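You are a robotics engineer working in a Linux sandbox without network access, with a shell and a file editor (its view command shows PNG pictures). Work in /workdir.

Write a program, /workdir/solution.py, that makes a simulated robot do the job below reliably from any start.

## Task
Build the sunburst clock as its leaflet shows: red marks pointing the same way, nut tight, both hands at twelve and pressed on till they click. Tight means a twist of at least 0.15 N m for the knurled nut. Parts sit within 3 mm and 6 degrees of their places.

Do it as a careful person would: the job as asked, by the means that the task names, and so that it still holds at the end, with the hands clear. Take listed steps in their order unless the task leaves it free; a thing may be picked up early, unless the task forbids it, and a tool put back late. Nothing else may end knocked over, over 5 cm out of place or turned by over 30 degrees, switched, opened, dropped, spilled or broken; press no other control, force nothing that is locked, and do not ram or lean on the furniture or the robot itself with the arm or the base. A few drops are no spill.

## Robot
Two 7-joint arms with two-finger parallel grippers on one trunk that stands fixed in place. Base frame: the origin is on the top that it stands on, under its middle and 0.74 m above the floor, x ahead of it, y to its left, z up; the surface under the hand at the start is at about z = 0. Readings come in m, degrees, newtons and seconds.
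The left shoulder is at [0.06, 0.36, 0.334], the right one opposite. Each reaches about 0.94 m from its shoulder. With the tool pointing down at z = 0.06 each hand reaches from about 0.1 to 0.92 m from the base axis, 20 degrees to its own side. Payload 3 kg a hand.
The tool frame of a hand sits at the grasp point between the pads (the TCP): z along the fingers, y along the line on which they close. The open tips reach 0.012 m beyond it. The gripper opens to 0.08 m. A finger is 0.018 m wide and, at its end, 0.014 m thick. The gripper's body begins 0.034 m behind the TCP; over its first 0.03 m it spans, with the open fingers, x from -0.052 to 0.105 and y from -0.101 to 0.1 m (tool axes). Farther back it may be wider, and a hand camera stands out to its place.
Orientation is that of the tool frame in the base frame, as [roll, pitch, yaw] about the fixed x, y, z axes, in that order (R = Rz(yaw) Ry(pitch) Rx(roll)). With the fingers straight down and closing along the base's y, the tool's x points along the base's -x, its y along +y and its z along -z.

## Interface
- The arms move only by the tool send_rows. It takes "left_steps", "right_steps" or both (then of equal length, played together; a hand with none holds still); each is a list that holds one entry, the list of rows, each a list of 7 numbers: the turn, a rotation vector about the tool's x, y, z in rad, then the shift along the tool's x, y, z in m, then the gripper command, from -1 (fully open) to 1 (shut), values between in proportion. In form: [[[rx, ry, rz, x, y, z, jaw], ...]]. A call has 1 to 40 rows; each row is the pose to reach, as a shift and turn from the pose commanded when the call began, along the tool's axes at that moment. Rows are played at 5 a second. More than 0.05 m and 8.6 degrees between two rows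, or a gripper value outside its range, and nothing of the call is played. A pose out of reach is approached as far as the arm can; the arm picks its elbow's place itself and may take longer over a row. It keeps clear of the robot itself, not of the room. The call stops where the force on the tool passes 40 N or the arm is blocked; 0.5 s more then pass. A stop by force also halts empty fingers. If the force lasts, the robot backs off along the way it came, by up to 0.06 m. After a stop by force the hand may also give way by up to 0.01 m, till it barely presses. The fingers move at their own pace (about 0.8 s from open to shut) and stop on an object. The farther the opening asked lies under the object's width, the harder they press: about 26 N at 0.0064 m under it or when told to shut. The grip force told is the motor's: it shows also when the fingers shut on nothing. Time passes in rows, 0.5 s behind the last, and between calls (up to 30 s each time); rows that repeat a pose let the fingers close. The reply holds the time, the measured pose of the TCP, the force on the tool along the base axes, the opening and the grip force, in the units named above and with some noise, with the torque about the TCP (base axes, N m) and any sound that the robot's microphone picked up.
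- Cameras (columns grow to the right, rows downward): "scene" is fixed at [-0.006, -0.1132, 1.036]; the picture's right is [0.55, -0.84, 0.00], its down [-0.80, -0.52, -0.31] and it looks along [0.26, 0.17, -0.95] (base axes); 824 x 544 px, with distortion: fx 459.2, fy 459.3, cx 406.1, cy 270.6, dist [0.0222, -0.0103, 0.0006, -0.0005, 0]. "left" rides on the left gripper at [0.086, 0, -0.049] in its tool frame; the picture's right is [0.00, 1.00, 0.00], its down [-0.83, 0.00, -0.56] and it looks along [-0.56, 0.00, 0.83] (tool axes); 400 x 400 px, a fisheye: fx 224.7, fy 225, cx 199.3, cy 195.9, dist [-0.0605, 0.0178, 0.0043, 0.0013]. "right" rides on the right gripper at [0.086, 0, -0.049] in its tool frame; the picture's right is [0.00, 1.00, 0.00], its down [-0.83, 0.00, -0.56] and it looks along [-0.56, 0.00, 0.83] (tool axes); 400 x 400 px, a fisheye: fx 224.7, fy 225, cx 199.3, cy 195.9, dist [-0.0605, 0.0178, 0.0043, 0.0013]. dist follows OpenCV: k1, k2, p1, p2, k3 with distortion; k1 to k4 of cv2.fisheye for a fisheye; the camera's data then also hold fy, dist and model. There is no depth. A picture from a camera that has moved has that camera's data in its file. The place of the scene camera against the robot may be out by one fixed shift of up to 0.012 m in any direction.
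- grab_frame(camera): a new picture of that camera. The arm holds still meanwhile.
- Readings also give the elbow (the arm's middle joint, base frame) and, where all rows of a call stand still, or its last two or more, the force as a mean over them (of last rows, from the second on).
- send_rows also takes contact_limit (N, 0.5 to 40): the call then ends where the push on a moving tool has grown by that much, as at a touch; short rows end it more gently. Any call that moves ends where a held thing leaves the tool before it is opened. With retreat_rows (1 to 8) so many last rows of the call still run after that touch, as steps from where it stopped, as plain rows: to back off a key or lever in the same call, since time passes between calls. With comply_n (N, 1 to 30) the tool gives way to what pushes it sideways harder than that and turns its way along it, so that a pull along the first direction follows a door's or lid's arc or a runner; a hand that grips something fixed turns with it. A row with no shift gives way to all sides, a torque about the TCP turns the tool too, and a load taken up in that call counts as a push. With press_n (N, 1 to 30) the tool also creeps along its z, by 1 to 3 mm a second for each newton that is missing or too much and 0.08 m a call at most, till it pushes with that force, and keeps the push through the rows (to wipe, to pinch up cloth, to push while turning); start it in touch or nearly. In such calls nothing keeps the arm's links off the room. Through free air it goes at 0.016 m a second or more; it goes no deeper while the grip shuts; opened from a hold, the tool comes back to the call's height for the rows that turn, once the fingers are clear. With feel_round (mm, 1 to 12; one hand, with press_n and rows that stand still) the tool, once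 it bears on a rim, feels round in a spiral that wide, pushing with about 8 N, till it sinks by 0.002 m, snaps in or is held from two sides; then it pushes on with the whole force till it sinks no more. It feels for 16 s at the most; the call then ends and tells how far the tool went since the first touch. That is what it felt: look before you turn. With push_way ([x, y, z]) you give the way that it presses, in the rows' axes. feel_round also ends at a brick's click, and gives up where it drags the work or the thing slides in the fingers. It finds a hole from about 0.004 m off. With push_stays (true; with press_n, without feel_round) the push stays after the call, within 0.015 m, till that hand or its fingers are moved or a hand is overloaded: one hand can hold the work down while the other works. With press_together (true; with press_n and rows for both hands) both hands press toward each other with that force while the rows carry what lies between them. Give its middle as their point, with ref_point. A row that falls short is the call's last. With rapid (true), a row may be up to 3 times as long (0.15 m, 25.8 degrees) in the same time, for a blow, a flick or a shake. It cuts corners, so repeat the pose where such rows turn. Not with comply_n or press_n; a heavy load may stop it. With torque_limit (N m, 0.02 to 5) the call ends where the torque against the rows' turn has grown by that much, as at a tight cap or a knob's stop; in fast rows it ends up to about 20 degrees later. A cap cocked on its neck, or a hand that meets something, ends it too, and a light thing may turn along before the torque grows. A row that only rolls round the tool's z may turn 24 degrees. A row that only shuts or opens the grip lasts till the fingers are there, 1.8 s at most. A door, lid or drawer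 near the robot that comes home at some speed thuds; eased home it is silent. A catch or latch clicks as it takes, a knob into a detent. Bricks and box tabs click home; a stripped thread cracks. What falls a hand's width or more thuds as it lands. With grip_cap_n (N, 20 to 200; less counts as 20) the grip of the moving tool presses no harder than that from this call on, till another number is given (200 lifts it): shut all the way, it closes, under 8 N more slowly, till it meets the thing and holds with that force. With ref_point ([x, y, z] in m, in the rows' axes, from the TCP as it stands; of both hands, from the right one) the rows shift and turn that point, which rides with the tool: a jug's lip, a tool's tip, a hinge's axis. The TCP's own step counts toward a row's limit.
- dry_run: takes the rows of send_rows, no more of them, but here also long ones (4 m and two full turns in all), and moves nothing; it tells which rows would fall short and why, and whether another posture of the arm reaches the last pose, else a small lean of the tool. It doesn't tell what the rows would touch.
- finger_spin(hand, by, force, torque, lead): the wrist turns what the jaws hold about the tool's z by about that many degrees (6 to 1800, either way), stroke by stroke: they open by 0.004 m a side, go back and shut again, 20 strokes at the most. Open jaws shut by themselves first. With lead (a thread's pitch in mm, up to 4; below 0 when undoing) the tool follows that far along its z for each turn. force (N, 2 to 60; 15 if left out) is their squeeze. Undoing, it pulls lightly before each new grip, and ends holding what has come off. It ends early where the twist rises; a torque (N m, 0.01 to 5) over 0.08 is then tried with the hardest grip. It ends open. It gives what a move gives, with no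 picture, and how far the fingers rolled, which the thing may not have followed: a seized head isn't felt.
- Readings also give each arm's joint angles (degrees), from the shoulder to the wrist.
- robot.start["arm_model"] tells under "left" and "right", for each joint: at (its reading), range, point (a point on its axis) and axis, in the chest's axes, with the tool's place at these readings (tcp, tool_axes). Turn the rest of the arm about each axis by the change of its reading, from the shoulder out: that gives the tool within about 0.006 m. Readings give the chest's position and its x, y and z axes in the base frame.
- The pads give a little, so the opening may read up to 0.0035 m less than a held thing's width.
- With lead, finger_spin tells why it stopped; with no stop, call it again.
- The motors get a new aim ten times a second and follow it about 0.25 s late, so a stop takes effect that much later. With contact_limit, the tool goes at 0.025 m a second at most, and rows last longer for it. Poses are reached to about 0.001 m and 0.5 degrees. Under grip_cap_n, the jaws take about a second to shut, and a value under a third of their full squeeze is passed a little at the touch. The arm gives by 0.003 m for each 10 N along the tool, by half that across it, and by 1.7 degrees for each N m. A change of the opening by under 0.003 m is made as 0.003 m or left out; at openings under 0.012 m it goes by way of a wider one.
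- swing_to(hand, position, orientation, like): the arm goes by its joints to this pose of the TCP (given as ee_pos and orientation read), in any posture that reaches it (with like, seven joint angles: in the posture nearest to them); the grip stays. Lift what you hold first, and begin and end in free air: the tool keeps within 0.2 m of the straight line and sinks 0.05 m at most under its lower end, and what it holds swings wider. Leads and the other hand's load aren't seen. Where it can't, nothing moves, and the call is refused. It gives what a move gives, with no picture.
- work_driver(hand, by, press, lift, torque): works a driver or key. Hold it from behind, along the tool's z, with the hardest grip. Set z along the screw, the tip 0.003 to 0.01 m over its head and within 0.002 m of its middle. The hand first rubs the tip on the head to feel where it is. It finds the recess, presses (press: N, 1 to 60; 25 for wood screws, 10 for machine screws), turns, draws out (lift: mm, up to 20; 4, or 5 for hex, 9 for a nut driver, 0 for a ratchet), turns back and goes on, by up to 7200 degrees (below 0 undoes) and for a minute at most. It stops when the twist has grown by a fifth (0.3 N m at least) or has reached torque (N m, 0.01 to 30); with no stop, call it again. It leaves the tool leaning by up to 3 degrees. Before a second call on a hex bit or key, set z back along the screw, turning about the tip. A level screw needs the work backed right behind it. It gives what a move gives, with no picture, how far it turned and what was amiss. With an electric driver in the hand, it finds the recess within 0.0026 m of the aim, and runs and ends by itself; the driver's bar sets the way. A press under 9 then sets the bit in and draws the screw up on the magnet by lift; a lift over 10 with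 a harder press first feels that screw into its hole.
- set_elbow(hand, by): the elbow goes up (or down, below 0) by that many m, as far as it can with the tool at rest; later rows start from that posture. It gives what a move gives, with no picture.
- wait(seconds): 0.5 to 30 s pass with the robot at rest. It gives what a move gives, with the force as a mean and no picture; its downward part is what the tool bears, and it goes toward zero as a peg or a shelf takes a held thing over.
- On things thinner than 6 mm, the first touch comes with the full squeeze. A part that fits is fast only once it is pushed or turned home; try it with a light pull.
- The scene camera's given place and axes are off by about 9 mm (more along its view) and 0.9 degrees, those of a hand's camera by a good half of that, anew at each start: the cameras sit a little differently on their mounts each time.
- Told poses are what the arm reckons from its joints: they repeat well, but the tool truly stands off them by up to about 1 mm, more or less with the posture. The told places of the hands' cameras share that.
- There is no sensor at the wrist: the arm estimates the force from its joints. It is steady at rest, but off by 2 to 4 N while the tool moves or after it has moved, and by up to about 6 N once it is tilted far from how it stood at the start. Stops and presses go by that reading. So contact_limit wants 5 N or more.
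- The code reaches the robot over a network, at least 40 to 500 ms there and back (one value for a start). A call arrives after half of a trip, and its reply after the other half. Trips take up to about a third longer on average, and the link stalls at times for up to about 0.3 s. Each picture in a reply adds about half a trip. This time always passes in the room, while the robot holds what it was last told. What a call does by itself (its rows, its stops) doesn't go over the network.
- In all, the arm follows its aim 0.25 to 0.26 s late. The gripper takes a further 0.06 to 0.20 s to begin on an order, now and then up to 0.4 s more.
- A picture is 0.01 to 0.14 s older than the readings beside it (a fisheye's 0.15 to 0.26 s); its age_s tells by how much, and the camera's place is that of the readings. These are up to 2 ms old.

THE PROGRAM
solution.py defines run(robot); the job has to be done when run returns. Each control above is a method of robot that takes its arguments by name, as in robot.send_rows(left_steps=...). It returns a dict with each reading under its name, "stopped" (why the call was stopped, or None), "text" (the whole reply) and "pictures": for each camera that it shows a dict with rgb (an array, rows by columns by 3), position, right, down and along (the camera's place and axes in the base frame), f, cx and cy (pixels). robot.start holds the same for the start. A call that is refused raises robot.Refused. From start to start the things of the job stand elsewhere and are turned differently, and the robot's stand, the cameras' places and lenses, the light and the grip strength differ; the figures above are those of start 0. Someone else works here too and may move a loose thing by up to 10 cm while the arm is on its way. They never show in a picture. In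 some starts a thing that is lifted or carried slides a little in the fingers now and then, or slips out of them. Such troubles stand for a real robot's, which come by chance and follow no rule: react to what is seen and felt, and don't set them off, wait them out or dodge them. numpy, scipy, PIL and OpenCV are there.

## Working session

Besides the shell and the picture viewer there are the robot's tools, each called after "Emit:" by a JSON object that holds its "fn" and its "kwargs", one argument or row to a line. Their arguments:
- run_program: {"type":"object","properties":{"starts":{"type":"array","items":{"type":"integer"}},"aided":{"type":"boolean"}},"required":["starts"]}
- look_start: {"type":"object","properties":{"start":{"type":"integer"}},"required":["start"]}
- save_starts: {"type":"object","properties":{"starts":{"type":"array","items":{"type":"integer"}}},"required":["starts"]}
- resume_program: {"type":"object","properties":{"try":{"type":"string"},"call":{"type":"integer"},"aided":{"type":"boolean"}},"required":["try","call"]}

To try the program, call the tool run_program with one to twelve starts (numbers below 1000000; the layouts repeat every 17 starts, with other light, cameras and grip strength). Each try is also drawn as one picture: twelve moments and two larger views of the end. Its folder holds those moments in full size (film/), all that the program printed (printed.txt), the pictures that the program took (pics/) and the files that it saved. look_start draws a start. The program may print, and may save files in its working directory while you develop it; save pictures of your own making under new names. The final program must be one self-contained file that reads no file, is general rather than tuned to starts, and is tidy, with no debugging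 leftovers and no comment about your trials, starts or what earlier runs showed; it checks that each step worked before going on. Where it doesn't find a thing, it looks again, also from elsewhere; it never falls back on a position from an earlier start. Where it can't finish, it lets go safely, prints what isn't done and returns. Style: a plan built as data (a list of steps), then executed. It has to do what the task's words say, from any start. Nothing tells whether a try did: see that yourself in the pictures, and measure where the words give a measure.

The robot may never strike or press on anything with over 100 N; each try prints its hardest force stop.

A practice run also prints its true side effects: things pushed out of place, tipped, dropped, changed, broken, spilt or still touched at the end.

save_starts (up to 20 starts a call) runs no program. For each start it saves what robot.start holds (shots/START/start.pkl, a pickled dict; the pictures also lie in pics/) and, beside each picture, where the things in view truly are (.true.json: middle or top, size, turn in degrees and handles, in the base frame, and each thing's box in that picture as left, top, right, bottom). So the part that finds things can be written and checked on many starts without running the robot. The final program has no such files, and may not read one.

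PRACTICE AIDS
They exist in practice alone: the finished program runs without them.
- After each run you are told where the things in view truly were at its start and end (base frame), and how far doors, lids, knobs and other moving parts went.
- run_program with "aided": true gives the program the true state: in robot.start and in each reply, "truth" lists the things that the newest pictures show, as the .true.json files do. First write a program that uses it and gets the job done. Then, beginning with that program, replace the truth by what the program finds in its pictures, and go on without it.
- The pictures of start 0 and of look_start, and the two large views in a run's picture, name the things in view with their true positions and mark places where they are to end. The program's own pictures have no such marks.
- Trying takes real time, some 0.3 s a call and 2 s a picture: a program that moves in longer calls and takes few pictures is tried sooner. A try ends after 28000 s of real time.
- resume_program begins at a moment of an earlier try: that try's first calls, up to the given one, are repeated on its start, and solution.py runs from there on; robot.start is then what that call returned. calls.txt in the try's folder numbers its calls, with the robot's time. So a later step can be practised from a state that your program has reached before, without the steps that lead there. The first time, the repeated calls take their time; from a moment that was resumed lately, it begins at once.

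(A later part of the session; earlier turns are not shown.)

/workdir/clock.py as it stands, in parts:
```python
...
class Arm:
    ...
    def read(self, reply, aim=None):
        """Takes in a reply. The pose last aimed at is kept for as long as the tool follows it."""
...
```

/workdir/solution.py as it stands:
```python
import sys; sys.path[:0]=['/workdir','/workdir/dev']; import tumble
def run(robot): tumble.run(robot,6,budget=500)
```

Emit:
{"fn": "run_program", "kwargs": {
  "starts": [7,3],
  "aided": true
}}

```text
start 7: the program ran to its end; ended at 569 s after 258 calls; force stops 0; side effects: none; picture: runs/062_start7/film.png
truly, at the start (base frame, m): clock back middle [0.386, -0.025, 0.028], turned -87.0 degrees; long brown ray middle [0.324, 0.226, 0.014], turned 104.0 degrees; long brown ray middle [0.414, 0.252, 0.014], turned 106.0 degrees; long brown ray middle [0.504, 0.278, 0.014], turned 108.0 degrees; short teal ray middle [0.372, 0.226, 0.014], turned 104.0 degrees; short teal ray middle [0.463, 0.252, 0.014], turned 106.0 degrees; short teal ray middle [0.553, 0.278, 0.014], turned 108.0 degrees; clock dial middle [0.281, -0.414, 0.007], turned -122.0 degrees; knurled nut middle [0.212, -0.057, 0.005], turned 163.0 degrees; short hour hand middle [0.152, -0.151, 0.005], turned 2.0 degrees; long minute hand middle [0.315, -0.24, 0.005], turned 7.0 degrees; clock leaflet middle [0.655, -0.076, 0.133], turned -91.0 degrees; ray rest middle [0.436, 0.249, 0.005], turned -74.0 degrees; star middle [0.29, 0.4, 0.035], turned -90.0 degrees; yellow peg light middle [0.309, 0.447, 0.025], turned -150.0 degrees; red peg light middle [0.271, 0.447, 0.025], turned -150.0 degrees
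truly, at the end (base frame, m): clock back middle [0.386, -0.025, 0.028], turned -87.0 degrees; long brown ray middle [0.324, 0.226, 0.014], turned 104.0 degrees; long brown ray middle [0.414, 0.252, 0.014], turned 106.0 degrees; long brown ray middle [0.504, 0.278, 0.014], turned 108.0 degrees; short teal ray middle [0.372, 0.226, 0.014], turned 104.0 degrees; short teal ray middle [0.463, 0.252, 0.014], turned 106.0 degrees; short teal ray middle [0.553, 0.278, 0.014], turned 108.0 degrees; clock dial middle [0.281, -0.414, 0.007], turned -122.0 degrees; knurled nut middle [0.212, -0.057, 0.005], turned 163.0 degrees; short hour hand middle [0.294, -0.404, 0.008], turned -160.0 degrees; long minute hand middle [0.315, -0.24, 0.005], turned 7.0 degrees; clock leaflet middle [0.655, -0.076, 0.133], turned -91.0 degrees
picked [('short hour hand', 0)] t 118.3
lies as toppled hour hand [('short hour hand', 0)] t 467.5
Traceback (most recent call last):
  File "/workdir/dev/tumble.py", line 34, in run
    if job.loose[-1].shape.part is not job.loose[-1].shape and not job.carry_out(step._replace(action=back)): print('GAVE UP'); break
                                                                   ~~~~~~~~~~~~~^^^^^^^^^^^^^^^^^^^^^^^^^^^^
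  File "/workdir/clock.py", line 2093, in carry_out
    step.action(self, step)
    ~~~~~~~~~~~^^^^^^^^^^^^
  File "/workdir/dev/tumble.py", line 29, in back
    arm=job.pick(step.shape,step.place); arm.look()
  File "/workdir/clock.py", line 1644, in pick
    self.look_for(shape)
    ~~~~~~~~~~~~~^^^^^^^
  File "/workdir/clock.py", line 1294, in look_for
    if not any(self.seek_near(shape, place) for place in places()):
           ~~~^^^^^^^^^^^^^^^^^^^^^^^^^^^^^^^^^^^^^^^^^^^^^^^^^^^^
  File "/workdir/clock.py", line 1294, in <genexpr>
    if not any(self.seek_near(shape, place) for place in places()):
               ~~~~~~~~~~~~~~^^^^^^^^^^^^^^
  File "/workdir/dev/drop.py", line 27, in seek_near
    r=look(self,shape,place); key=shape.name.split()[-2 if ' ' in shape.name else 0]
  File "/workdir/clock.py", line 1281, in seek_near
    if self.adopt([refit_propped(thing, views) for thing in things[:4]], 0.5):
       ~~~~~~~~~~^^^^^^^^^^^^^^^^^^^^^^^^^^^^^^^^^^^^^^^^^^^^^^^^^^^^^^^^^^^^
  File "/workdir/dev/tumble.py", line 9, in adopt
    if time.time()-t0>budget+200: raise RuntimeError('out of time')
                                  ^^^^^^^^^^^^^^^^^^^^^^^^^^^^^^^^^
RuntimeError: out of time

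start 3: the program ran to its end; ended at 564 s after 344 calls; force stops 0; side effects: none; picture: runs/062_start3/film.png
truly, at the start (base frame, m): clock back middle [0.239, 0.095, 0.028], turned -7.0 degrees; long brown ray middle [0.244, 0.328, 0.014], turned 101.0 degrees; long brown ray middle [0.335, 0.348, 0.014], turned 103.0 degrees; long brown ray middle [0.426, 0.369, 0.014], turned 105.0 degrees; short teal ray middle [0.292, 0.324, 0.014], turned 101.0 degrees; short teal ray middle [0.384, 0.345, 0.014], turned 103.0 degrees; short teal ray middle [0.476, 0.365, 0.014], turned 105.0 degrees; clock dial middle [0.401, -0.168, 0.007], turned 105.0 degrees; knurled nut middle [0.172, -0.1, 0.005], turned -136.0 degrees; short hour hand middle [0.267, -0.169, 0.005], turned -173.0 degrees; long minute hand middle [0.311, -0.267, 0.005], turned -97.0 degrees; star middle [0.29, 0.5, 0.035], turned -90.0 degrees; clock leaflet middle [0.674, 0.04, 0.133], turned -90.0 degrees; yellow peg light middle [0.309, 0.547, 0.025], turned -150.0 degrees; ray rest middle [0.357, 0.344, 0.005], turned -77.0 degrees; red peg light middle [0.271, 0.547, 0.025], turned -150.0 degrees
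truly, at the end (base frame, m): clock back middle [0.239, 0.095, 0.028], turned -7.0 degrees; long brown ray middle [0.244, 0.328, 0.014], turned 101.0 degrees; long brown ray middle [0.335, 0.348, 0.014], turned 103.0 degrees; short teal ray middle [0.292, 0.324, 0.014], turned 101.0 degrees; short teal ray middle [0.384, 0.345, 0.014], turned 103.0 degrees; clock dial middle [0.401, -0.168, 0.007], turned 105.0 degrees; knurled nut middle [0.172, -0.1, 0.005], turned -136.0 degrees; short hour hand middle [0.331, -0.241, 0.005], turned -89.0 degrees; long minute hand middle [0.305, -0.166, 0.005], turned 0.0 degrees; clock leaflet middle [0.674, 0.04, 0.133], turned -90.0 degrees
picked [('short hour hand', 0)] t 117.9
lies as hour hand [('short hour hand', 0)] t 141.1
picked [('long minute hand', 0)] t 173.9
lies as minute hand [('long minute hand', 0)] t 192.2
picked [('short hour hand', 0)] t 231.4
lies as inverted hour hand [('short hour hand', 180)] t 249.0
  again [('short hour hand', 1)] t 394.9
picked [('long minute hand', 0)] t 439.1
lies as toppled minute hand [('long minute hand', 90)] t 458.2
  again [('long minute hand', 0)] t 554.3
```

```bash
cd /workdir && cp clock.py dev/keep/clock_063.py && cp -r src dev/src_v7 && cp clock.py solution.py && (python -m pyflakes solution.py 2>&1 | head); python - <<'EOF'
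import ast,re,collections
s=open('/workdir/solution.py').read()
t=ast.parse(s)
names=set()
for n in ast.walk(t):
    if isinstance(n,(ast.FunctionDef,ast.ClassDef)): names.add(n.name)
for n in t.body:
    if isinstance(n,ast.Assign):
        for x in ast.walk(n.targets[0]):
            if isinstance(x,ast.Name): names.add(x.id)
    if isinstance(n,(ast.Import,ast.ImportFrom)):
        for a in n.names: names.add(a.asname or a.name)
words=collections.Counter(re.findall(r'\w+',s))
print('used once:',[n for n in names if words[n]<2])
print('long lines:',[(i+1,len(l)) for i,l in enumerate(s.split('\n')) if len(l)>121])
print([l for l in s.split('\n') if 'print(' in l or 'open(' in l])
EOF
```

```text
python3.13: No module named pyflakes
used once: []
long lines: []
['        print(f"While recovering: {setback}")', '                print(f"{step.name}: {setback}")', '            print("Not done:", "; ".join(left.name for left in PLAN[number:]))', '    print("The clock is built.")']
```

Emit:
{"fn": "run_program", "kwargs": {
  "starts": [110,111,112,113,114,115,116,117,118,119]
}}

```text
start 110: the program ran to its end; ended at 984 s after 570 calls; force stops 0; side effects: none; picture: runs/063_start110/film.png
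truly, at the start (base frame, m): clock back middle [0.358, 0.007, 0.028], turned -91.0 degrees; long brown ray middle [0.337, 0.254, 0.014], turned 86.0 degrees; long brown ray middle [0.43, 0.25, 0.014], turned 88.0 degrees; long brown ray middle [0.524, 0.247, 0.014], turned 90.0 degrees; short teal ray middle [0.383, 0.238, 0.014], turned 86.0 degrees; short teal ray middle [0.477, 0.235, 0.014], turned 88.0 degrees; short teal ray middle [0.571, 0.231, 0.014], turned 90.0 degrees; clock dial middle [0.466, -0.262, 0.007], turned -31.0 degrees; short hour hand middle [0.271, -0.18, 0.005], turned 144.0 degrees; long minute hand middle [0.383, -0.433, 0.005], turned 177.0 degrees; clock leaflet middle [0.667, -0.062, 0.133], turned -92.0 degrees; ray rest middle [0.451, 0.241, 0.005], turned -92.0 degrees; medium tree tier middle [0.445, 0.535, 0.031], turned -108.0 degrees; star middle [0.29, 0.4, 0.035], turned -90.0 degrees; yellow peg light middle [0.309, 0.447, 0.025], turned -150.0 degrees; yellow peg light middle [0.309, 0.483, 0.025], turned 170.0 degrees
truly, at the end (base frame, m): clock back middle [0.356, 0.01, 0.028], turned -91.0 degrees; long brown ray middle [0.301, 0.092, 0.022], turned 119.0 degrees; long brown ray middle [0.297, -0.07, 0.022], turned -122.0 degrees; long brown ray middle [0.44, 0.007, 0.022], turned -1.0 degrees; short teal ray middle [0.384, -0.06, 0.022], turned -62.0 degrees; short teal ray middle [0.266, 0.011, 0.022], turned 179.0 degrees; short teal ray middle [0.388, 0.078, 0.022], turned 59.0 degrees; clock dial middle [0.346, 0.01, 0.032], turned -92.0 degrees; knurled nut middle [0.346, 0.01, 0.033], turned 130.0 degrees; short hour hand middle [0.36, 0.01, 0.044], turned -91.0 degrees; long minute hand middle [0.368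, 0.01, 0.053], turned -91.0 degrees; tree base middle [0.335, 0.7, 0.026], turned -90.0 degrees; yellow peg light middle [0.309, 0.555, 0.025], turned 90.0 degrees; yellow peg light middle [0.309, 0.519, 0.025], turned 130.0 degrees; medium tree tier middle [0.445, 0.535, 0.031], turned -108.0 degrees; yellow peg light middle [0.309, 0.483, 0.025], turned 170.0 degrees
The clock is built.

start 111: the program ran to its end; ended at 1213 s after 717 calls; force stops 0; side effects: none; picture: runs/063_start111/film.png
truly, at the start (base frame, m): clock back middle [0.265, 0.109, 0.028], turned -91.0 degrees; long brown ray middle [0.261, 0.376, 0.014], turned 77.0 degrees; long brown ray middle [0.353, 0.358, 0.014], turned 79.0 degrees; long brown ray middle [0.445, 0.34, 0.014], turned 81.0 degrees; short teal ray middle [0.304, 0.354, 0.014], turned 77.0 degrees; short teal ray middle [0.396, 0.336, 0.014], turned 79.0 degrees; short teal ray middle [0.489, 0.318, 0.014], turned 81.0 degrees; clock dial middle [0.412, -0.166, 0.007], turned -103.0 degrees; knurled nut middle [0.274, -0.08, 0.005], turned -114.0 degrees; short hour hand middle [0.186, -0.139, 0.005], turned -118.0 degrees; long minute hand middle [0.222, -0.251, 0.005], turned 134.0 degrees; clock leaflet middle [0.603, 0.007, 0.133], turned -87.0 degrees; ray rest middle [0.372, 0.345, 0.005], turned -101.0 degrees; star middle [0.24, 0.5, 0.035], turned -90.0 degrees; yellow peg light middle [0.259, 0.547, 0.025], turned -150.0 degrees; yellow peg light middle [0.259, 0.583, 0.025], turned 170.0 degrees
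truly, at the end (base frame, m): clock back middle [0.264, 0.112, 0.028], turned -92.0 degrees; long brown ray middle [0.209, 0.195, 0.022], turned 118.0 degrees; long brown ray middle [0.205, 0.032, 0.022], turned -122.0 degrees; long brown ray middle [0.348, 0.11, 0.022], turned -2.0 degrees; short teal ray middle [0.174, 0.115, 0.022], turned 178.0 degrees; short teal ray middle [0.292, 0.042, 0.022], turned -62.0 degrees; short teal ray middle [0.296, 0.181, 0.022], turned 59.0 degrees; clock dial middle [0.254, 0.113, 0.032], turned -92.0 degrees; knurled nut middle [0.254, 0.113, 0.033], turned -145.0 degrees; long minute hand middle [0.275, 0.112, 0.053], turned -92.0 degrees; yellow peg light middle [0.259, 0.655, 0.025], turned 90.0 degrees; medium tree tier middle [0.395, 0.635, 0.031], turned -108.0 degrees; tree base middle [0.285, 0.8, 0.026], turned -90.0 degrees; peg block middle [0.24, 0.575, 0.008], turned -90.0 degrees
long brown ray at 8: the right arm did not get there (out of reach)
minute hand at twelve: the left arm was stopped (stopped (left hand): the held thing left the tool; the commanded pose is now the measured one)
While recovering: the minute hand slipped out of the fingers
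The clock is built.

start 112: the program ran to its end; ended at 963 s after 598 calls; force stops 0; side effects: none; picture: runs/063_start112/film.png
truly, at the start (base frame, m): clock back middle [0.365, 0.099, 0.028], turned -97.0 degrees; long brown ray middle [0.241, 0.352, 0.014], turned 98.0 degrees; long brown ray middle [0.333, 0.368, 0.014], turned 100.0 degrees; long brown ray middle [0.426, 0.384, 0.014], turned 102.0 degrees; short teal ray middle [0.289, 0.346, 0.014], turned 98.0 degrees; short teal ray middle [0.382, 0.362, 0.014], turned 100.0 degrees; short teal ray middle [0.475, 0.378, 0.014], turned 102.0 degrees; clock dial middle [0.464, -0.195, 0.007], turned 10.0 degrees; knurled nut middle [0.222, -0.174, 0.005], turned 146.0 degrees; short hour hand middle [0.253, -0.085, 0.005], turned 70.0 degrees; long minute hand middle [0.236, -0.332, 0.005], turned 126.0 degrees; clock leaflet middle [0.674, 0.04, 0.133], turned -90.0 degrees; star middle [0.29, 0.5, 0.035], turned -90.0 degrees; medium tree tier middle [0.445, 0.635, 0.031], turned -108.0 degrees; yellow peg light middle [0.309, 0.547, 0.025], turned -150.0 degrees; yellow peg light middle [0.309, 0.583, 0.025], turned 170.0 degrees
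truly, at the end (base frame, m): clock back middle [0.368, 0.098, 0.028], turned -97.0 degrees; long brown ray middle [0.321, 0.186, 0.022], turned 113.0 degrees; long brown ray middle [0.302, 0.025, 0.022], turned -127.0 degrees; long brown ray middle [0.451, 0.088, 0.022], turned -7.0 degrees; short teal ray middle [0.406, 0.163, 0.022], turned 53.0 degrees; short teal ray middle [0.279, 0.109, 0.022], turned 173.0 degrees; short teal ray middle [0.389, 0.026, 0.022], turned -67.0 degrees; clock dial middle [0.358, 0.1, 0.032], turned -98.0 degrees; knurled nut middle [0.358, 0.099, 0.033], turned 111.0 degrees; short hour hand middle [0.372, 0.098, 0.044], turned -97.0 degrees; long minute hand middle [0.379, 0.097, 0.053], turned -97.0 degrees; yellow peg light middle [0.309, 0.655, 0.025], turned 90.0 degrees; red peg light middle [0.271, 0.655, 0.025], turned 90.0 degrees; yellow peg light middle [0.309, 0.619, 0.025], turned 130.0 degrees; red peg light middle [0.271, 0.619, 0.025], turned 130.0 degrees; yellow peg light middle [0.309, 0.583, 0.025], turned 170.0 degrees
The clock is built.

start 113: the program ran to its end; ended at 907 s after 598 calls; force stops 0; side effects: none; picture: runs/063_start113/film.png
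truly, at the start (base frame, m): clock back middle [0.312, 0.036, 0.028], turned -174.0 degrees; long brown ray middle [0.304, 0.265, 0.014], turned 102.0 degrees; long brown ray middle [0.395, 0.289, 0.014], turned 104.0 degrees; long brown ray middle [0.485, 0.312, 0.014], turned 106.0 degrees; short teal ray middle [0.353, 0.263, 0.014], turned 102.0 degrees; short teal ray middle [0.444, 0.287, 0.014], turned 104.0 degrees; short teal ray middle [0.535, 0.31, 0.014], turned 106.0 degrees; clock dial middle [0.383, -0.248, 0.007], turned -18.0 degrees; knurled nut middle [0.099, -0.117, 0.005], turned -45.0 degrees; short hour hand middle [0.165, -0.274, 0.005], turned 170.0 degrees; long minute hand middle [0.16, -0.194, 0.005], turned -39.0 degrees; clock leaflet middle [0.619, -0.035, 0.133], turned -90.0 degrees; medium tree tier middle [0.395, 0.585, 0.031], turned -108.0 degrees; ray rest middle [0.417, 0.285, 0.005], turned -76.0 degrees; yellow peg light middle [0.259, 0.497, 0.025], turned -150.0 degrees; star middle [0.24, 0.45, 0.035], turned -90.0 degrees
truly, at the end (base frame, m): clock back middle [0.31, 0.035, 0.028], turned -174.0 degrees; long brown ray middle [0.223, 0.084, 0.022], turned 156.0 degrees; long brown ray middle [0.385, 0.1, 0.022], turned 36.0 degrees; long brown ray middle [0.319, -0.048, 0.022], turned -84.0 degrees; short teal ray middle [0.245, -0.002, 0.022], turned -144.0 degrees; short teal ray middle [0.301, 0.125, 0.022], turned 96.0 degrees; short teal ray middle [0.382, 0.013, 0.022], turned -23.0 degrees; clock dial middle [0.309, 0.046, 0.032], turned -174.0 degrees; knurled nut middle [0.309, 0.046, 0.033], turned -159.0 degrees; short hour hand middle [0.31, 0.032, 0.044], turned -174.0 degrees; long minute hand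 middle [0.312, 0.024, 0.053], turned -173.0 degrees; medium tree tier middle [0.395, 0.585, 0.031], turned -108.0 degrees; yellow peg light middle [0.259, 0.497, 0.025], turned -150.0 degrees
The clock is built.

start 114: the program ran to its end; ended at 965 s after 589 calls; force stops 0; side effects: none; picture: runs/063_start114/film.png
truly, at the start (base frame, m): clock back middle [0.348, -0.247, 0.028], turned -87.0 degrees; long brown ray middle [0.169, -0.001, 0.014], turned 105.0 degrees; long brown ray middle [0.258, 0.026, 0.014], turned 107.0 degrees; long brown ray middle [0.348, 0.053, 0.014], turned 109.0 degrees; short teal ray middle [0.217, -0.001, 0.014], turned 105.0 degrees; short teal ray middle [0.307, 0.026, 0.014], turned 107.0 degrees; short teal ray middle [0.397, 0.053, 0.014], turned 109.0 degrees; clock dial middle [0.432, -0.63, 0.007], turned 41.0 degrees; knurled nut middle [0.304, -0.483, 0.005], turned -23.0 degrees; short hour hand middle [0.257, -0.557, 0.005], turned -49.0 degrees; long minute hand middle [0.121, -0.66, 0.005], turned 175.0 degrees; clock leaflet middle [0.612, -0.316, 0.133], turned -89.0 degrees; ray rest middle [0.281, 0.024, 0.005], turned -73.0 degrees
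truly, at the end (base frame, m): clock back middle [0.313, -0.29, 0.028], turned -85.0 degrees; long brown ray middle [0.249, -0.214, 0.022], turned 125.0 degrees; long brown ray middle [0.396, -0.283, 0.022], turned 5.0 degrees; long brown ray middle [0.262, -0.375, 0.022], turned -116.0 degrees; short teal ray middle [0.223, -0.298, 0.022], turned -175.0 degrees; short teal ray middle [0.348, -0.357, 0.022], turned -55.0 degrees; short teal ray middle [0.336, -0.219, 0.022], turned 65.0 degrees; clock dial middle [0.302, -0.291, 0.032], turned -86.0 degrees; knurled nut middle [0.303, -0.291, 0.033], turned -69.0 degrees; short hour hand middle [0.317, -0.29, 0.044], turned -85.0 degrees; long minute hand middle [0.324, -0.289, 0.053], turned -85.0 degrees
The clock is built.

start 115: the program ran to its end; ended at 835 s after 524 calls; force stops 0; side effects: none; picture: runs/063_start115/film.png
truly, at the start (base frame, m): clock back middle [0.406, 0.002, 0.028], turned 93.0 degrees; long brown ray middle [0.271, 0.239, 0.014], turned 101.0 degrees; long brown ray middle [0.362, 0.261, 0.014], turned 103.0 degrees; long brown ray middle [0.453, 0.283, 0.014], turned 105.0 degrees; short teal ray middle [0.319, 0.236, 0.014], turned 101.0 degrees; short teal ray middle [0.411, 0.258, 0.014], turned 103.0 degrees; short teal ray middle [0.502, 0.28, 0.014], turned 105.0 degrees; clock dial middle [0.476, -0.233, 0.007], turned -105.0 degrees; knurled nut middle [0.283, -0.178, 0.005], turned 76.0 degrees; short hour hand middle [0.333, -0.204, 0.005], turned 32.0 degrees; long minute hand middle [0.273, -0.346, 0.005], turned 67.0 degrees; clock leaflet middle [0.666, -0.119, 0.133], turned -91.0 degrees; ray rest middle [0.384, 0.257, 0.005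], turned -77.0 degrees; star middle [0.29, 0.4, 0.035], turned -90.0 degrees; yellow peg light middle [0.309, 0.447, 0.025], turned -150.0 degrees; medium tree tier middle [0.445, 0.535, 0.031], turned -108.0 degrees
truly, at the end (base frame, m): clock back middle [0.406, 0.001, 0.028], turned 93.0 degrees; long brown ray middle [0.46, 0.085, 0.022], turned 63.0 degrees; long brown ray middle [0.468, -0.077, 0.022], turned -57.0 degrees; long brown ray middle [0.323, -0.004, 0.022], turned -177.0 degrees; short teal ray middle [0.374, 0.069, 0.022], turned 123.0 degrees; short teal ray middle [0.497, 0.006, 0.022], turned 3.0 degrees; short teal ray middle [0.381, -0.07, 0.022], turned -117.0 degrees; clock dial middle [0.417, 0.002, 0.032], turned 93.0 degrees; knurled nut middle [0.416, 0.001, 0.033], turned -127.0 degrees; short hour hand middle [0.402, 0.0, 0.044], turned 93.0 degrees; long minute hand middle [0.395, 0.0, 0.053], turned 92.0 degrees; tree base middle [0.335, 0.7, 0.026], turned -90.0 degrees
The clock is built.

start 116: the program ran to its end; ended at 836 s after 557 calls; force stops 0; side effects: none; picture: runs/063_start116/film.png
truly, at the start (base frame, m): clock back middle [0.225, -0.009, 0.028], turned 9.0 degrees; long brown ray middle [0.277, 0.268, 0.014], turned 71.0 degrees; long brown ray middle [0.366, 0.242, 0.014], turned 73.0 degrees; long brown ray middle [0.456, 0.215, 0.014], turned 75.0 degrees; short teal ray middle [0.317, 0.242, 0.014], turned 71.0 degrees; short teal ray middle [0.407, 0.215, 0.014], turned 73.0 degrees; short teal ray middle [0.497, 0.187, 0.014], turned 75.0 degrees; clock dial middle [0.248, -0.308, 0.007], turned 171.0 degrees; knurled nut middle [0.215, -0.204, 0.005], turned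 -140.0 degrees; short hour hand middle [0.348, -0.213, 0.005], turned -104.0 degrees; long minute hand middle [0.447, -0.245, 0.005], turned 2.0 degrees; clock leaflet middle [0.631, -0.184, 0.133], turned -81.0 degrees; ray rest middle [0.384, 0.227, 0.005], turned -107.0 degrees; star middle [0.29, 0.4, 0.035], turned -90.0 degrees; yellow peg light middle [0.309, 0.447, 0.025], turned -150.0 degrees; red peg light middle [0.271, 0.447, 0.025], turned -150.0 degrees
truly, at the end (base frame, m): clock back middle [0.224, -0.009, 0.028], turned 9.0 degrees; long brown ray middle [0.153, -0.078, 0.022], turned -141.0 degrees; long brown ray middle [0.212, 0.074, 0.022], turned 99.0 degrees; long brown ray middle [0.313, -0.053, 0.022], turned -21.0 degrees; short teal ray middle [0.288, 0.031, 0.022], turned 39.0 degrees; short teal ray middle [0.152, 0.01, 0.022], turned 159.0 degrees; short teal ray middle [0.238, -0.098, 0.022], turned -81.0 degrees; clock dial middle [0.226, -0.019, 0.032], turned 9.0 degrees; knurled nut middle [0.226, -0.019, 0.033], turned -63.0 degrees; short hour hand middle [0.224, -0.005, 0.044], turned 9.0 degrees; long minute hand middle [0.223, 0.002, 0.053], turned 8.0 degrees; red peg light middle [0.271, 0.555, 0.025], turned 90.0 degrees; yellow peg light middle [0.309, 0.519, 0.025], turned 130.0 degrees; red peg light middle [0.271, 0.519, 0.025], turned 130.0 degrees
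The clock is built.

start 117: the program ran to its end; ended at 1055 s after 616 calls; force stops 0; side effects: none; picture: runs/063_start117/film.png
truly, at the start (base frame, m): clock back middle [0.33, 0.055, 0.028], turned 174.0 degrees; long brown ray middle [0.193, 0.315, 0.014], turned 96.0 degrees; long brown ray middle [0.285, 0.327, 0.014], turned 98.0 degrees; long brown ray middle [0.378, 0.34, 0.014], turned 100.0 degrees; short teal ray middle [0.241, 0.307, 0.014], turned 96.0 degrees; short teal ray middle [0.334, 0.32, 0.014], turned 98.0 degrees; short teal ray middle [0.427, 0.333, 0.014], turned 100.0 degrees; clock dial middle [0.425, -0.268, 0.007], turned -25.0 degrees; knurled nut middle [0.301, -0.209, 0.005], turned 67.0 degrees; short hour hand middle [0.314, -0.276, 0.005], turned -144.0 degrees; long minute hand middle [0.255, -0.335, 0.005], turned 35.0 degrees; clock leaflet middle [0.619, -0.051, 0.133], turned -90.0 degrees; ray rest middle [0.307, 0.321, 0.005], turned -82.0 degrees; star middle [0.24, 0.45, 0.035], turned -90.0 degrees; yellow peg light middle [0.259, 0.497, 0.025], turned -150.0 degrees; medium tree tier middle [0.395, 0.585, 0.031], turned -108.0 degrees
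truly, at the end (base frame, m): clock back middle [0.334, 0.057, 0.028], turned 173.0 degrees; long brown ray middle [0.421, 0.104, 0.022], turned 24.0 degrees; long brown ray middle [0.26, 0.123, 0.022], turned 144.0 degrees; long brown ray middle [0.325, -0.026, 0.022], turned -97.0 degrees; short teal ray middle [0.399, 0.019, 0.022], turned -37.0 degrees; short teal ray middle [0.345, 0.146, 0.022], turned 83.0 degrees; short teal ray middle [0.262, 0.035, 0.022], turned -157.0 degrees; clock dial middle [0.335, 0.067, 0.032], turned 173.0 degrees; knurled nut middle [0.335, 0.067, 0.033], turned -83.0 degrees; short hour hand middle [0.333, 0.053, 0.044], turned 174.0 degrees; long minute hand middle [0.332, 0.046, 0.053], turned 171.0 degrees; tree base middle [0.285, 0.75, 0.026], turned -90.0 degrees; medium tree tier middle [0.395, 0.585, 0.031], turned -108.0 degrees
The clock is built.

start 118: the program ran to its end; ended at 837 s after 542 calls; force stops 0; side effects: none; picture: runs/063_start118/film.png
truly, at the start (base frame, m): clock back middle [0.295, -0.062, 0.028], turned -180.0 degrees; long brown ray middle [0.197, 0.185, 0.014], turned 89.0 degrees; long brown ray middle [0.29, 0.186, 0.014], turned 91.0 degrees; long brown ray middle [0.384, 0.187, 0.014], turned 93.0 degrees; short teal ray middle [0.244, 0.172, 0.014], turned 89.0 degrees; short teal ray middle [0.338, 0.173, 0.014], turned 91.0 degrees; short teal ray middle [0.432, 0.173, 0.014], turned 93.0 degrees; clock dial middle [0.466, -0.336, 0.007], turned 147.0 degrees; knurled nut middle [0.119, -0.204, 0.005], turned -98.0 degrees; short hour hand middle [0.235, -0.311, 0.005], turned 114.0 degrees; long minute hand middle [0.312, -0.423, 0.005], turned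 -127.0 degrees; clock leaflet middle [0.674, -0.11, 0.133], turned -90.0 degrees; ray rest middle [0.312, 0.177, 0.005], turned -89.0 degrees; star middle [0.29, 0.35, 0.035], turned -90.0 degrees; medium tree tier middle [0.445, 0.485, 0.031], turned -108.0 degrees; yellow peg light middle [0.309, 0.397, 0.025], turned -150.0 degrees
truly, at the end (base frame, m): clock back middle [0.295, -0.063, 0.028], turned 180.0 degrees; long brown ray middle [0.376, -0.007, 0.022], turned 29.0 degrees; long brown ray middle [0.214, -0.006, 0.022], turned 150.0 degrees; long brown ray middle [0.294, -0.147, 0.022], turned -91.0 degrees; short teal ray middle [0.295, 0.027, 0.022], turned 89.0 degrees; short teal ray middle [0.364, -0.094, 0.022], turned -31.0 degrees; short teal ray middle [0.226, -0.092, 0.022], turned -151.0 degrees; clock dial middle [0.295, -0.053, 0.032], turned 179.0 degrees; knurled nut middle [0.295, -0.053, 0.033], turned 140.0 degrees; short hour hand middle [0.295, -0.067, 0.044], turned 179.0 degrees; long minute hand middle [0.295, -0.074, 0.053], turned 180.0 degrees
The clock is built.

start 119: the program ran to its end; ended at 1155 s after 674 calls; force stops 0; side effects: none; picture: runs/063_start119/film.png
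truly, at the start (base frame, m): clock back middle [0.25, -0.027, 0.028], turned 96.0 degrees; long brown ray middle [0.166, 0.268, 0.014], turned 89.0 degrees; long brown ray middle [0.26, 0.27, 0.014], turned 91.0 degrees; long brown ray middle [0.353, 0.272, 0.014], turned 93.0 degrees; short teal ray middle [0.213, 0.255, 0.014], turned 89.0 degrees; short teal ray middle [0.307, 0.257, 0.014], turned 91.0 degrees; short teal ray middle [0.401, 0.26, 0.014], turned 93.0 degrees; clock dial middle [0.284, -0.364, 0.007], turned 48.0 degrees; knurled nut middle [0.221, -0.244, 0.005], turned 174.0 degrees; short hour hand middle [0.002, -0.122, 0.005], turned 16.0 degrees; long minute hand middle [0.052, -0.217, 0.005], turned -55.0 degrees; clock leaflet middle [0.518, -0.062, 0.133], turned -88.0 degrees; ray rest middle [0.281, 0.262, 0.005], turned -89.0 degrees; medium tree tier middle [0.345, 0.535, 0.031], turned -108.0 degrees; star middle [0.19, 0.4, 0.035], turned -90.0 degrees; yellow peg light middle [0.209, 0.447, 0.025], turned -150.0 degrees
truly, at the end (base frame, m): clock back middle [0.25, -0.028, 0.028], turned 96.0 degrees; long brown ray middle [0.315, -0.102, 0.022], turned -55.0 degrees; long brown ray middle [0.299, 0.059, 0.022], turned 66.0 degrees; long brown ray middle [0.167, -0.036, 0.022], turned -174.0 degrees; short teal ray middle [0.228, -0.099, 0.022], turned -114.0 degrees; short teal ray middle [0.214, 0.038, 0.022], turned 126.0 degrees; short teal ray middle [0.339, -0.018, 0.022], turned 6.0 degrees; clock dial middle [0.261, -0.027, 0.032], turned 95.0 degrees; knurled nut middle [0.26, -0.027, 0.033], turned -18.0 degrees; short hour hand middle [0.246, -0.028, 0.044], turned 96.0 degrees; long minute hand middle [0.239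, -0.029, 0.053], turned 96.0 degrees; tree leaflet middle [0.574, 0.68, 0.133], turned -90.0 degrees; medium tree tier middle [0.345, 0.535, 0.031], turned -108.0 degrees; yellow peg light middle [0.209, 0.555, 0.025], turned 90.0 degrees
minute hand at twelve: the left arm found no free way
The clock is built.
```

View /workdir/runs/063_start111/film.png

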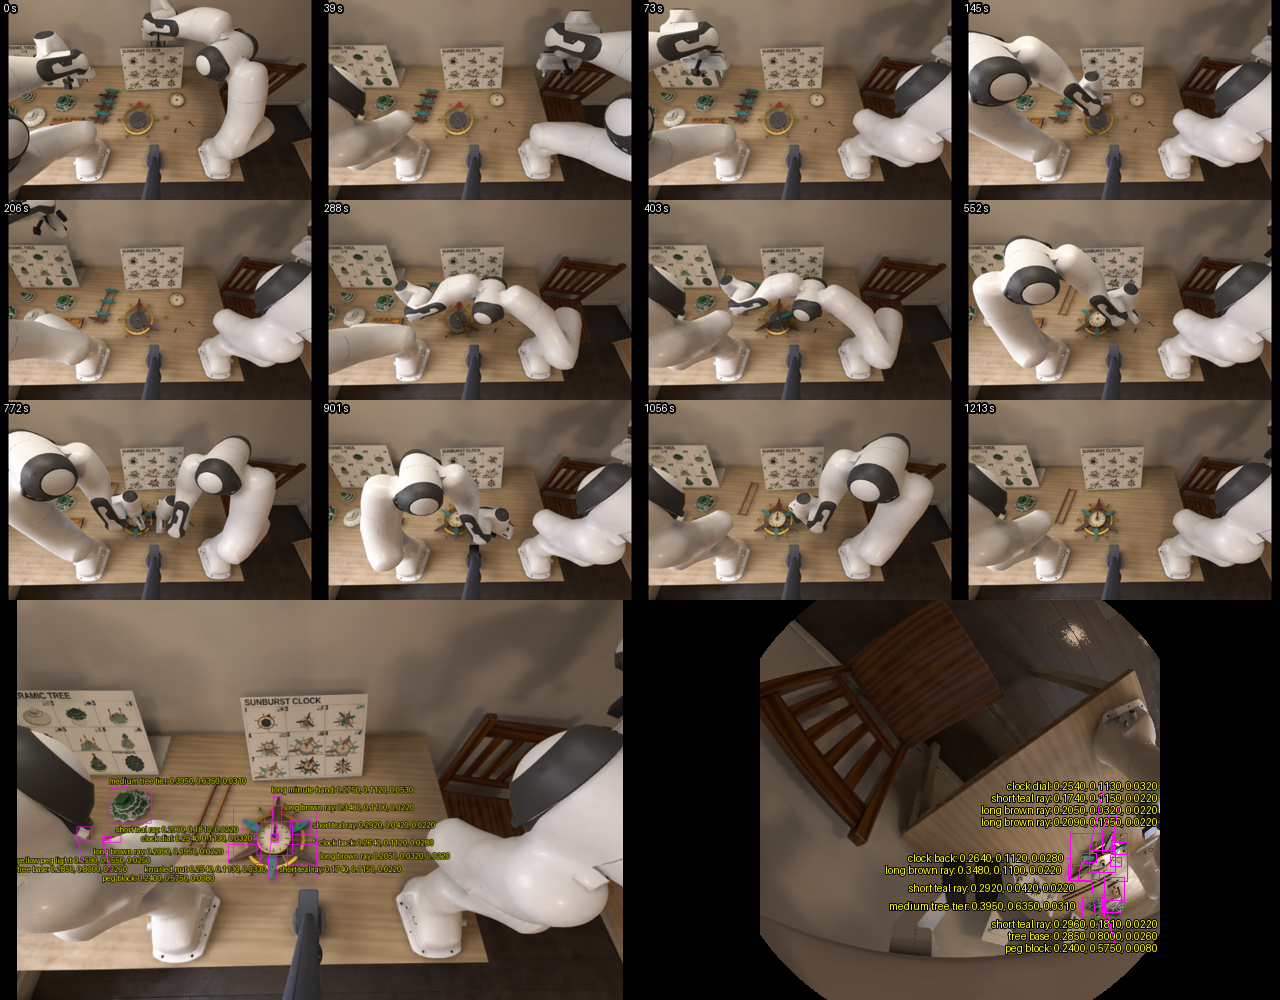

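View /workdir/runs/063_start114/film.png

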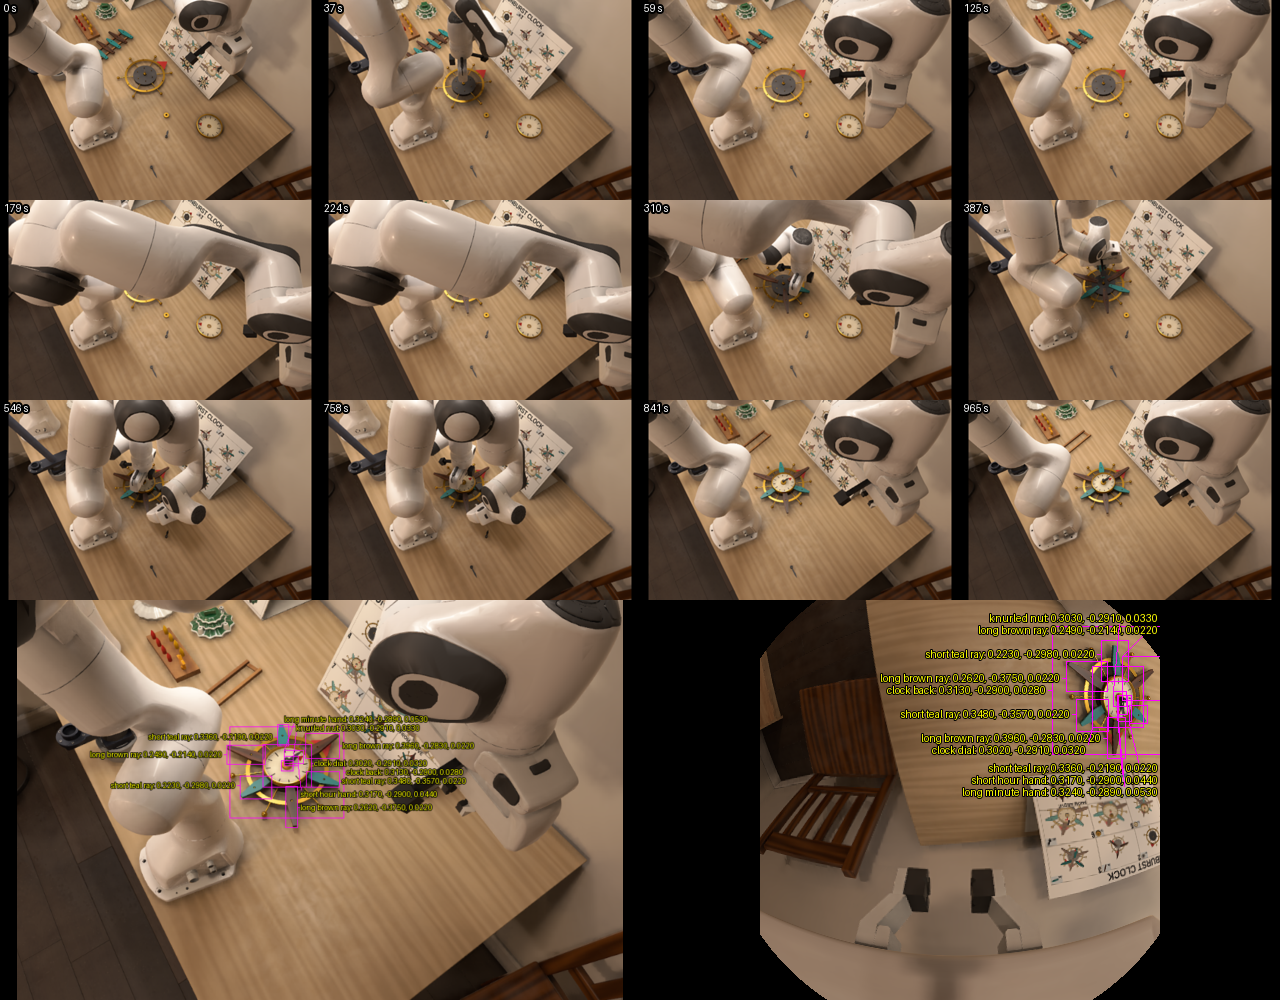

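```bash
cd /workdir; ls runs/063_start111 runs/063_start111/film; ls runs/063_start111/pics | tail -8; tail -30 runs/063_start111/calls.txt | cut -c1-200
```

```text
runs/063_start111:
calls.txt
film
film.png
pics
printed.txt
solution.py

runs/063_start111/film:
00_0s.png
01_39s.png
02_73s.png
03_145s.png
04_206s.png
05_288s.png
06_403s.png
07_552s.png
08_772s.png
09_901s.png
10_1056s.png
11_1213s.png
734_right.json
734_right.png
739_right.json
739_right.png
744_right.json
744_right.png
759_right.json
759_right.png
686 1158.3 s send_rows
687 1158.6 s grab_frame
688 1161.4 s send_rows
689 1162.7 s send_rows
690 1163.6 s send_rows
691 1164.6 s send_rows
692 1165.5 s send_rows
693 1166.4 s send_rows
694 1167.4 s send_rows
695 1170.3 s send_rows
696 1172.3 s send_rows
697 1174.2 s send_rows
698 1175.1 s send_rows
699 1176.2 s send_rows
700 1177.2 s send_rows
701 1177.4 s grab_frame
702 1183.2 s swing_to
703 1186.5 s swing_to
704 1188.3 s send_rows
705 1190.8 s swing_to
706 1192.4 s swing_to
707 1195.5 s send_rows
708 1196.5 s send_rows
709 1199.4 s send_rows
710 1201.2 s send_rows
711 1205.1 s send_rows
712 1206.7 s send_rows
713 1208.6 s send_rows
714 1211.1 s swing_to
715 1212.8 s swing_to
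```

```bash
cd /workdir && python - <<'EOF'
from PIL import Image
import glob
ims=[Image.open(f'runs/063_start111/pics/{n}_right.png').convert('RGB').crop((100,100,300,300)).resize((500,500),Image.LANCZOS) for n in (739,744,759)]
f=sorted(glob.glob('runs/063_start114/film/*.png')); print(f)
a=Image.open(f[-1]).convert('RGB'); b=Image.open(f[-2]).convert('RGB'); print(a.size)
m=Image.new('RGB',(1500,500+500))
for i,im in enumerate(ims): m.paste(im,(500*i,0))
m.paste(b.resize((750,500)),(0,500)); m.paste(a.resize((750,500)),(750,500))
m.save('dev/chk.png')
EOF
```

```text
['runs/063_start114/film/00_0s.png', 'runs/063_start114/film/01_37s.png', 'runs/063_start114/film/02_59s.png', 'runs/063_start114/film/03_125s.png', 'runs/063_start114/film/04_179s.png', 'runs/063_start114/film/05_224s.png', 'runs/063_start114/film/06_310s.png', 'runs/063_start114/film/07_387s.png', 'runs/063_start114/film/08_546s.png', 'runs/063_start114/film/09_758s.png', 'runs/063_start114/film/10_841s.png', 'runs/063_start114/film/11_965s.png']
(640, 400)
```

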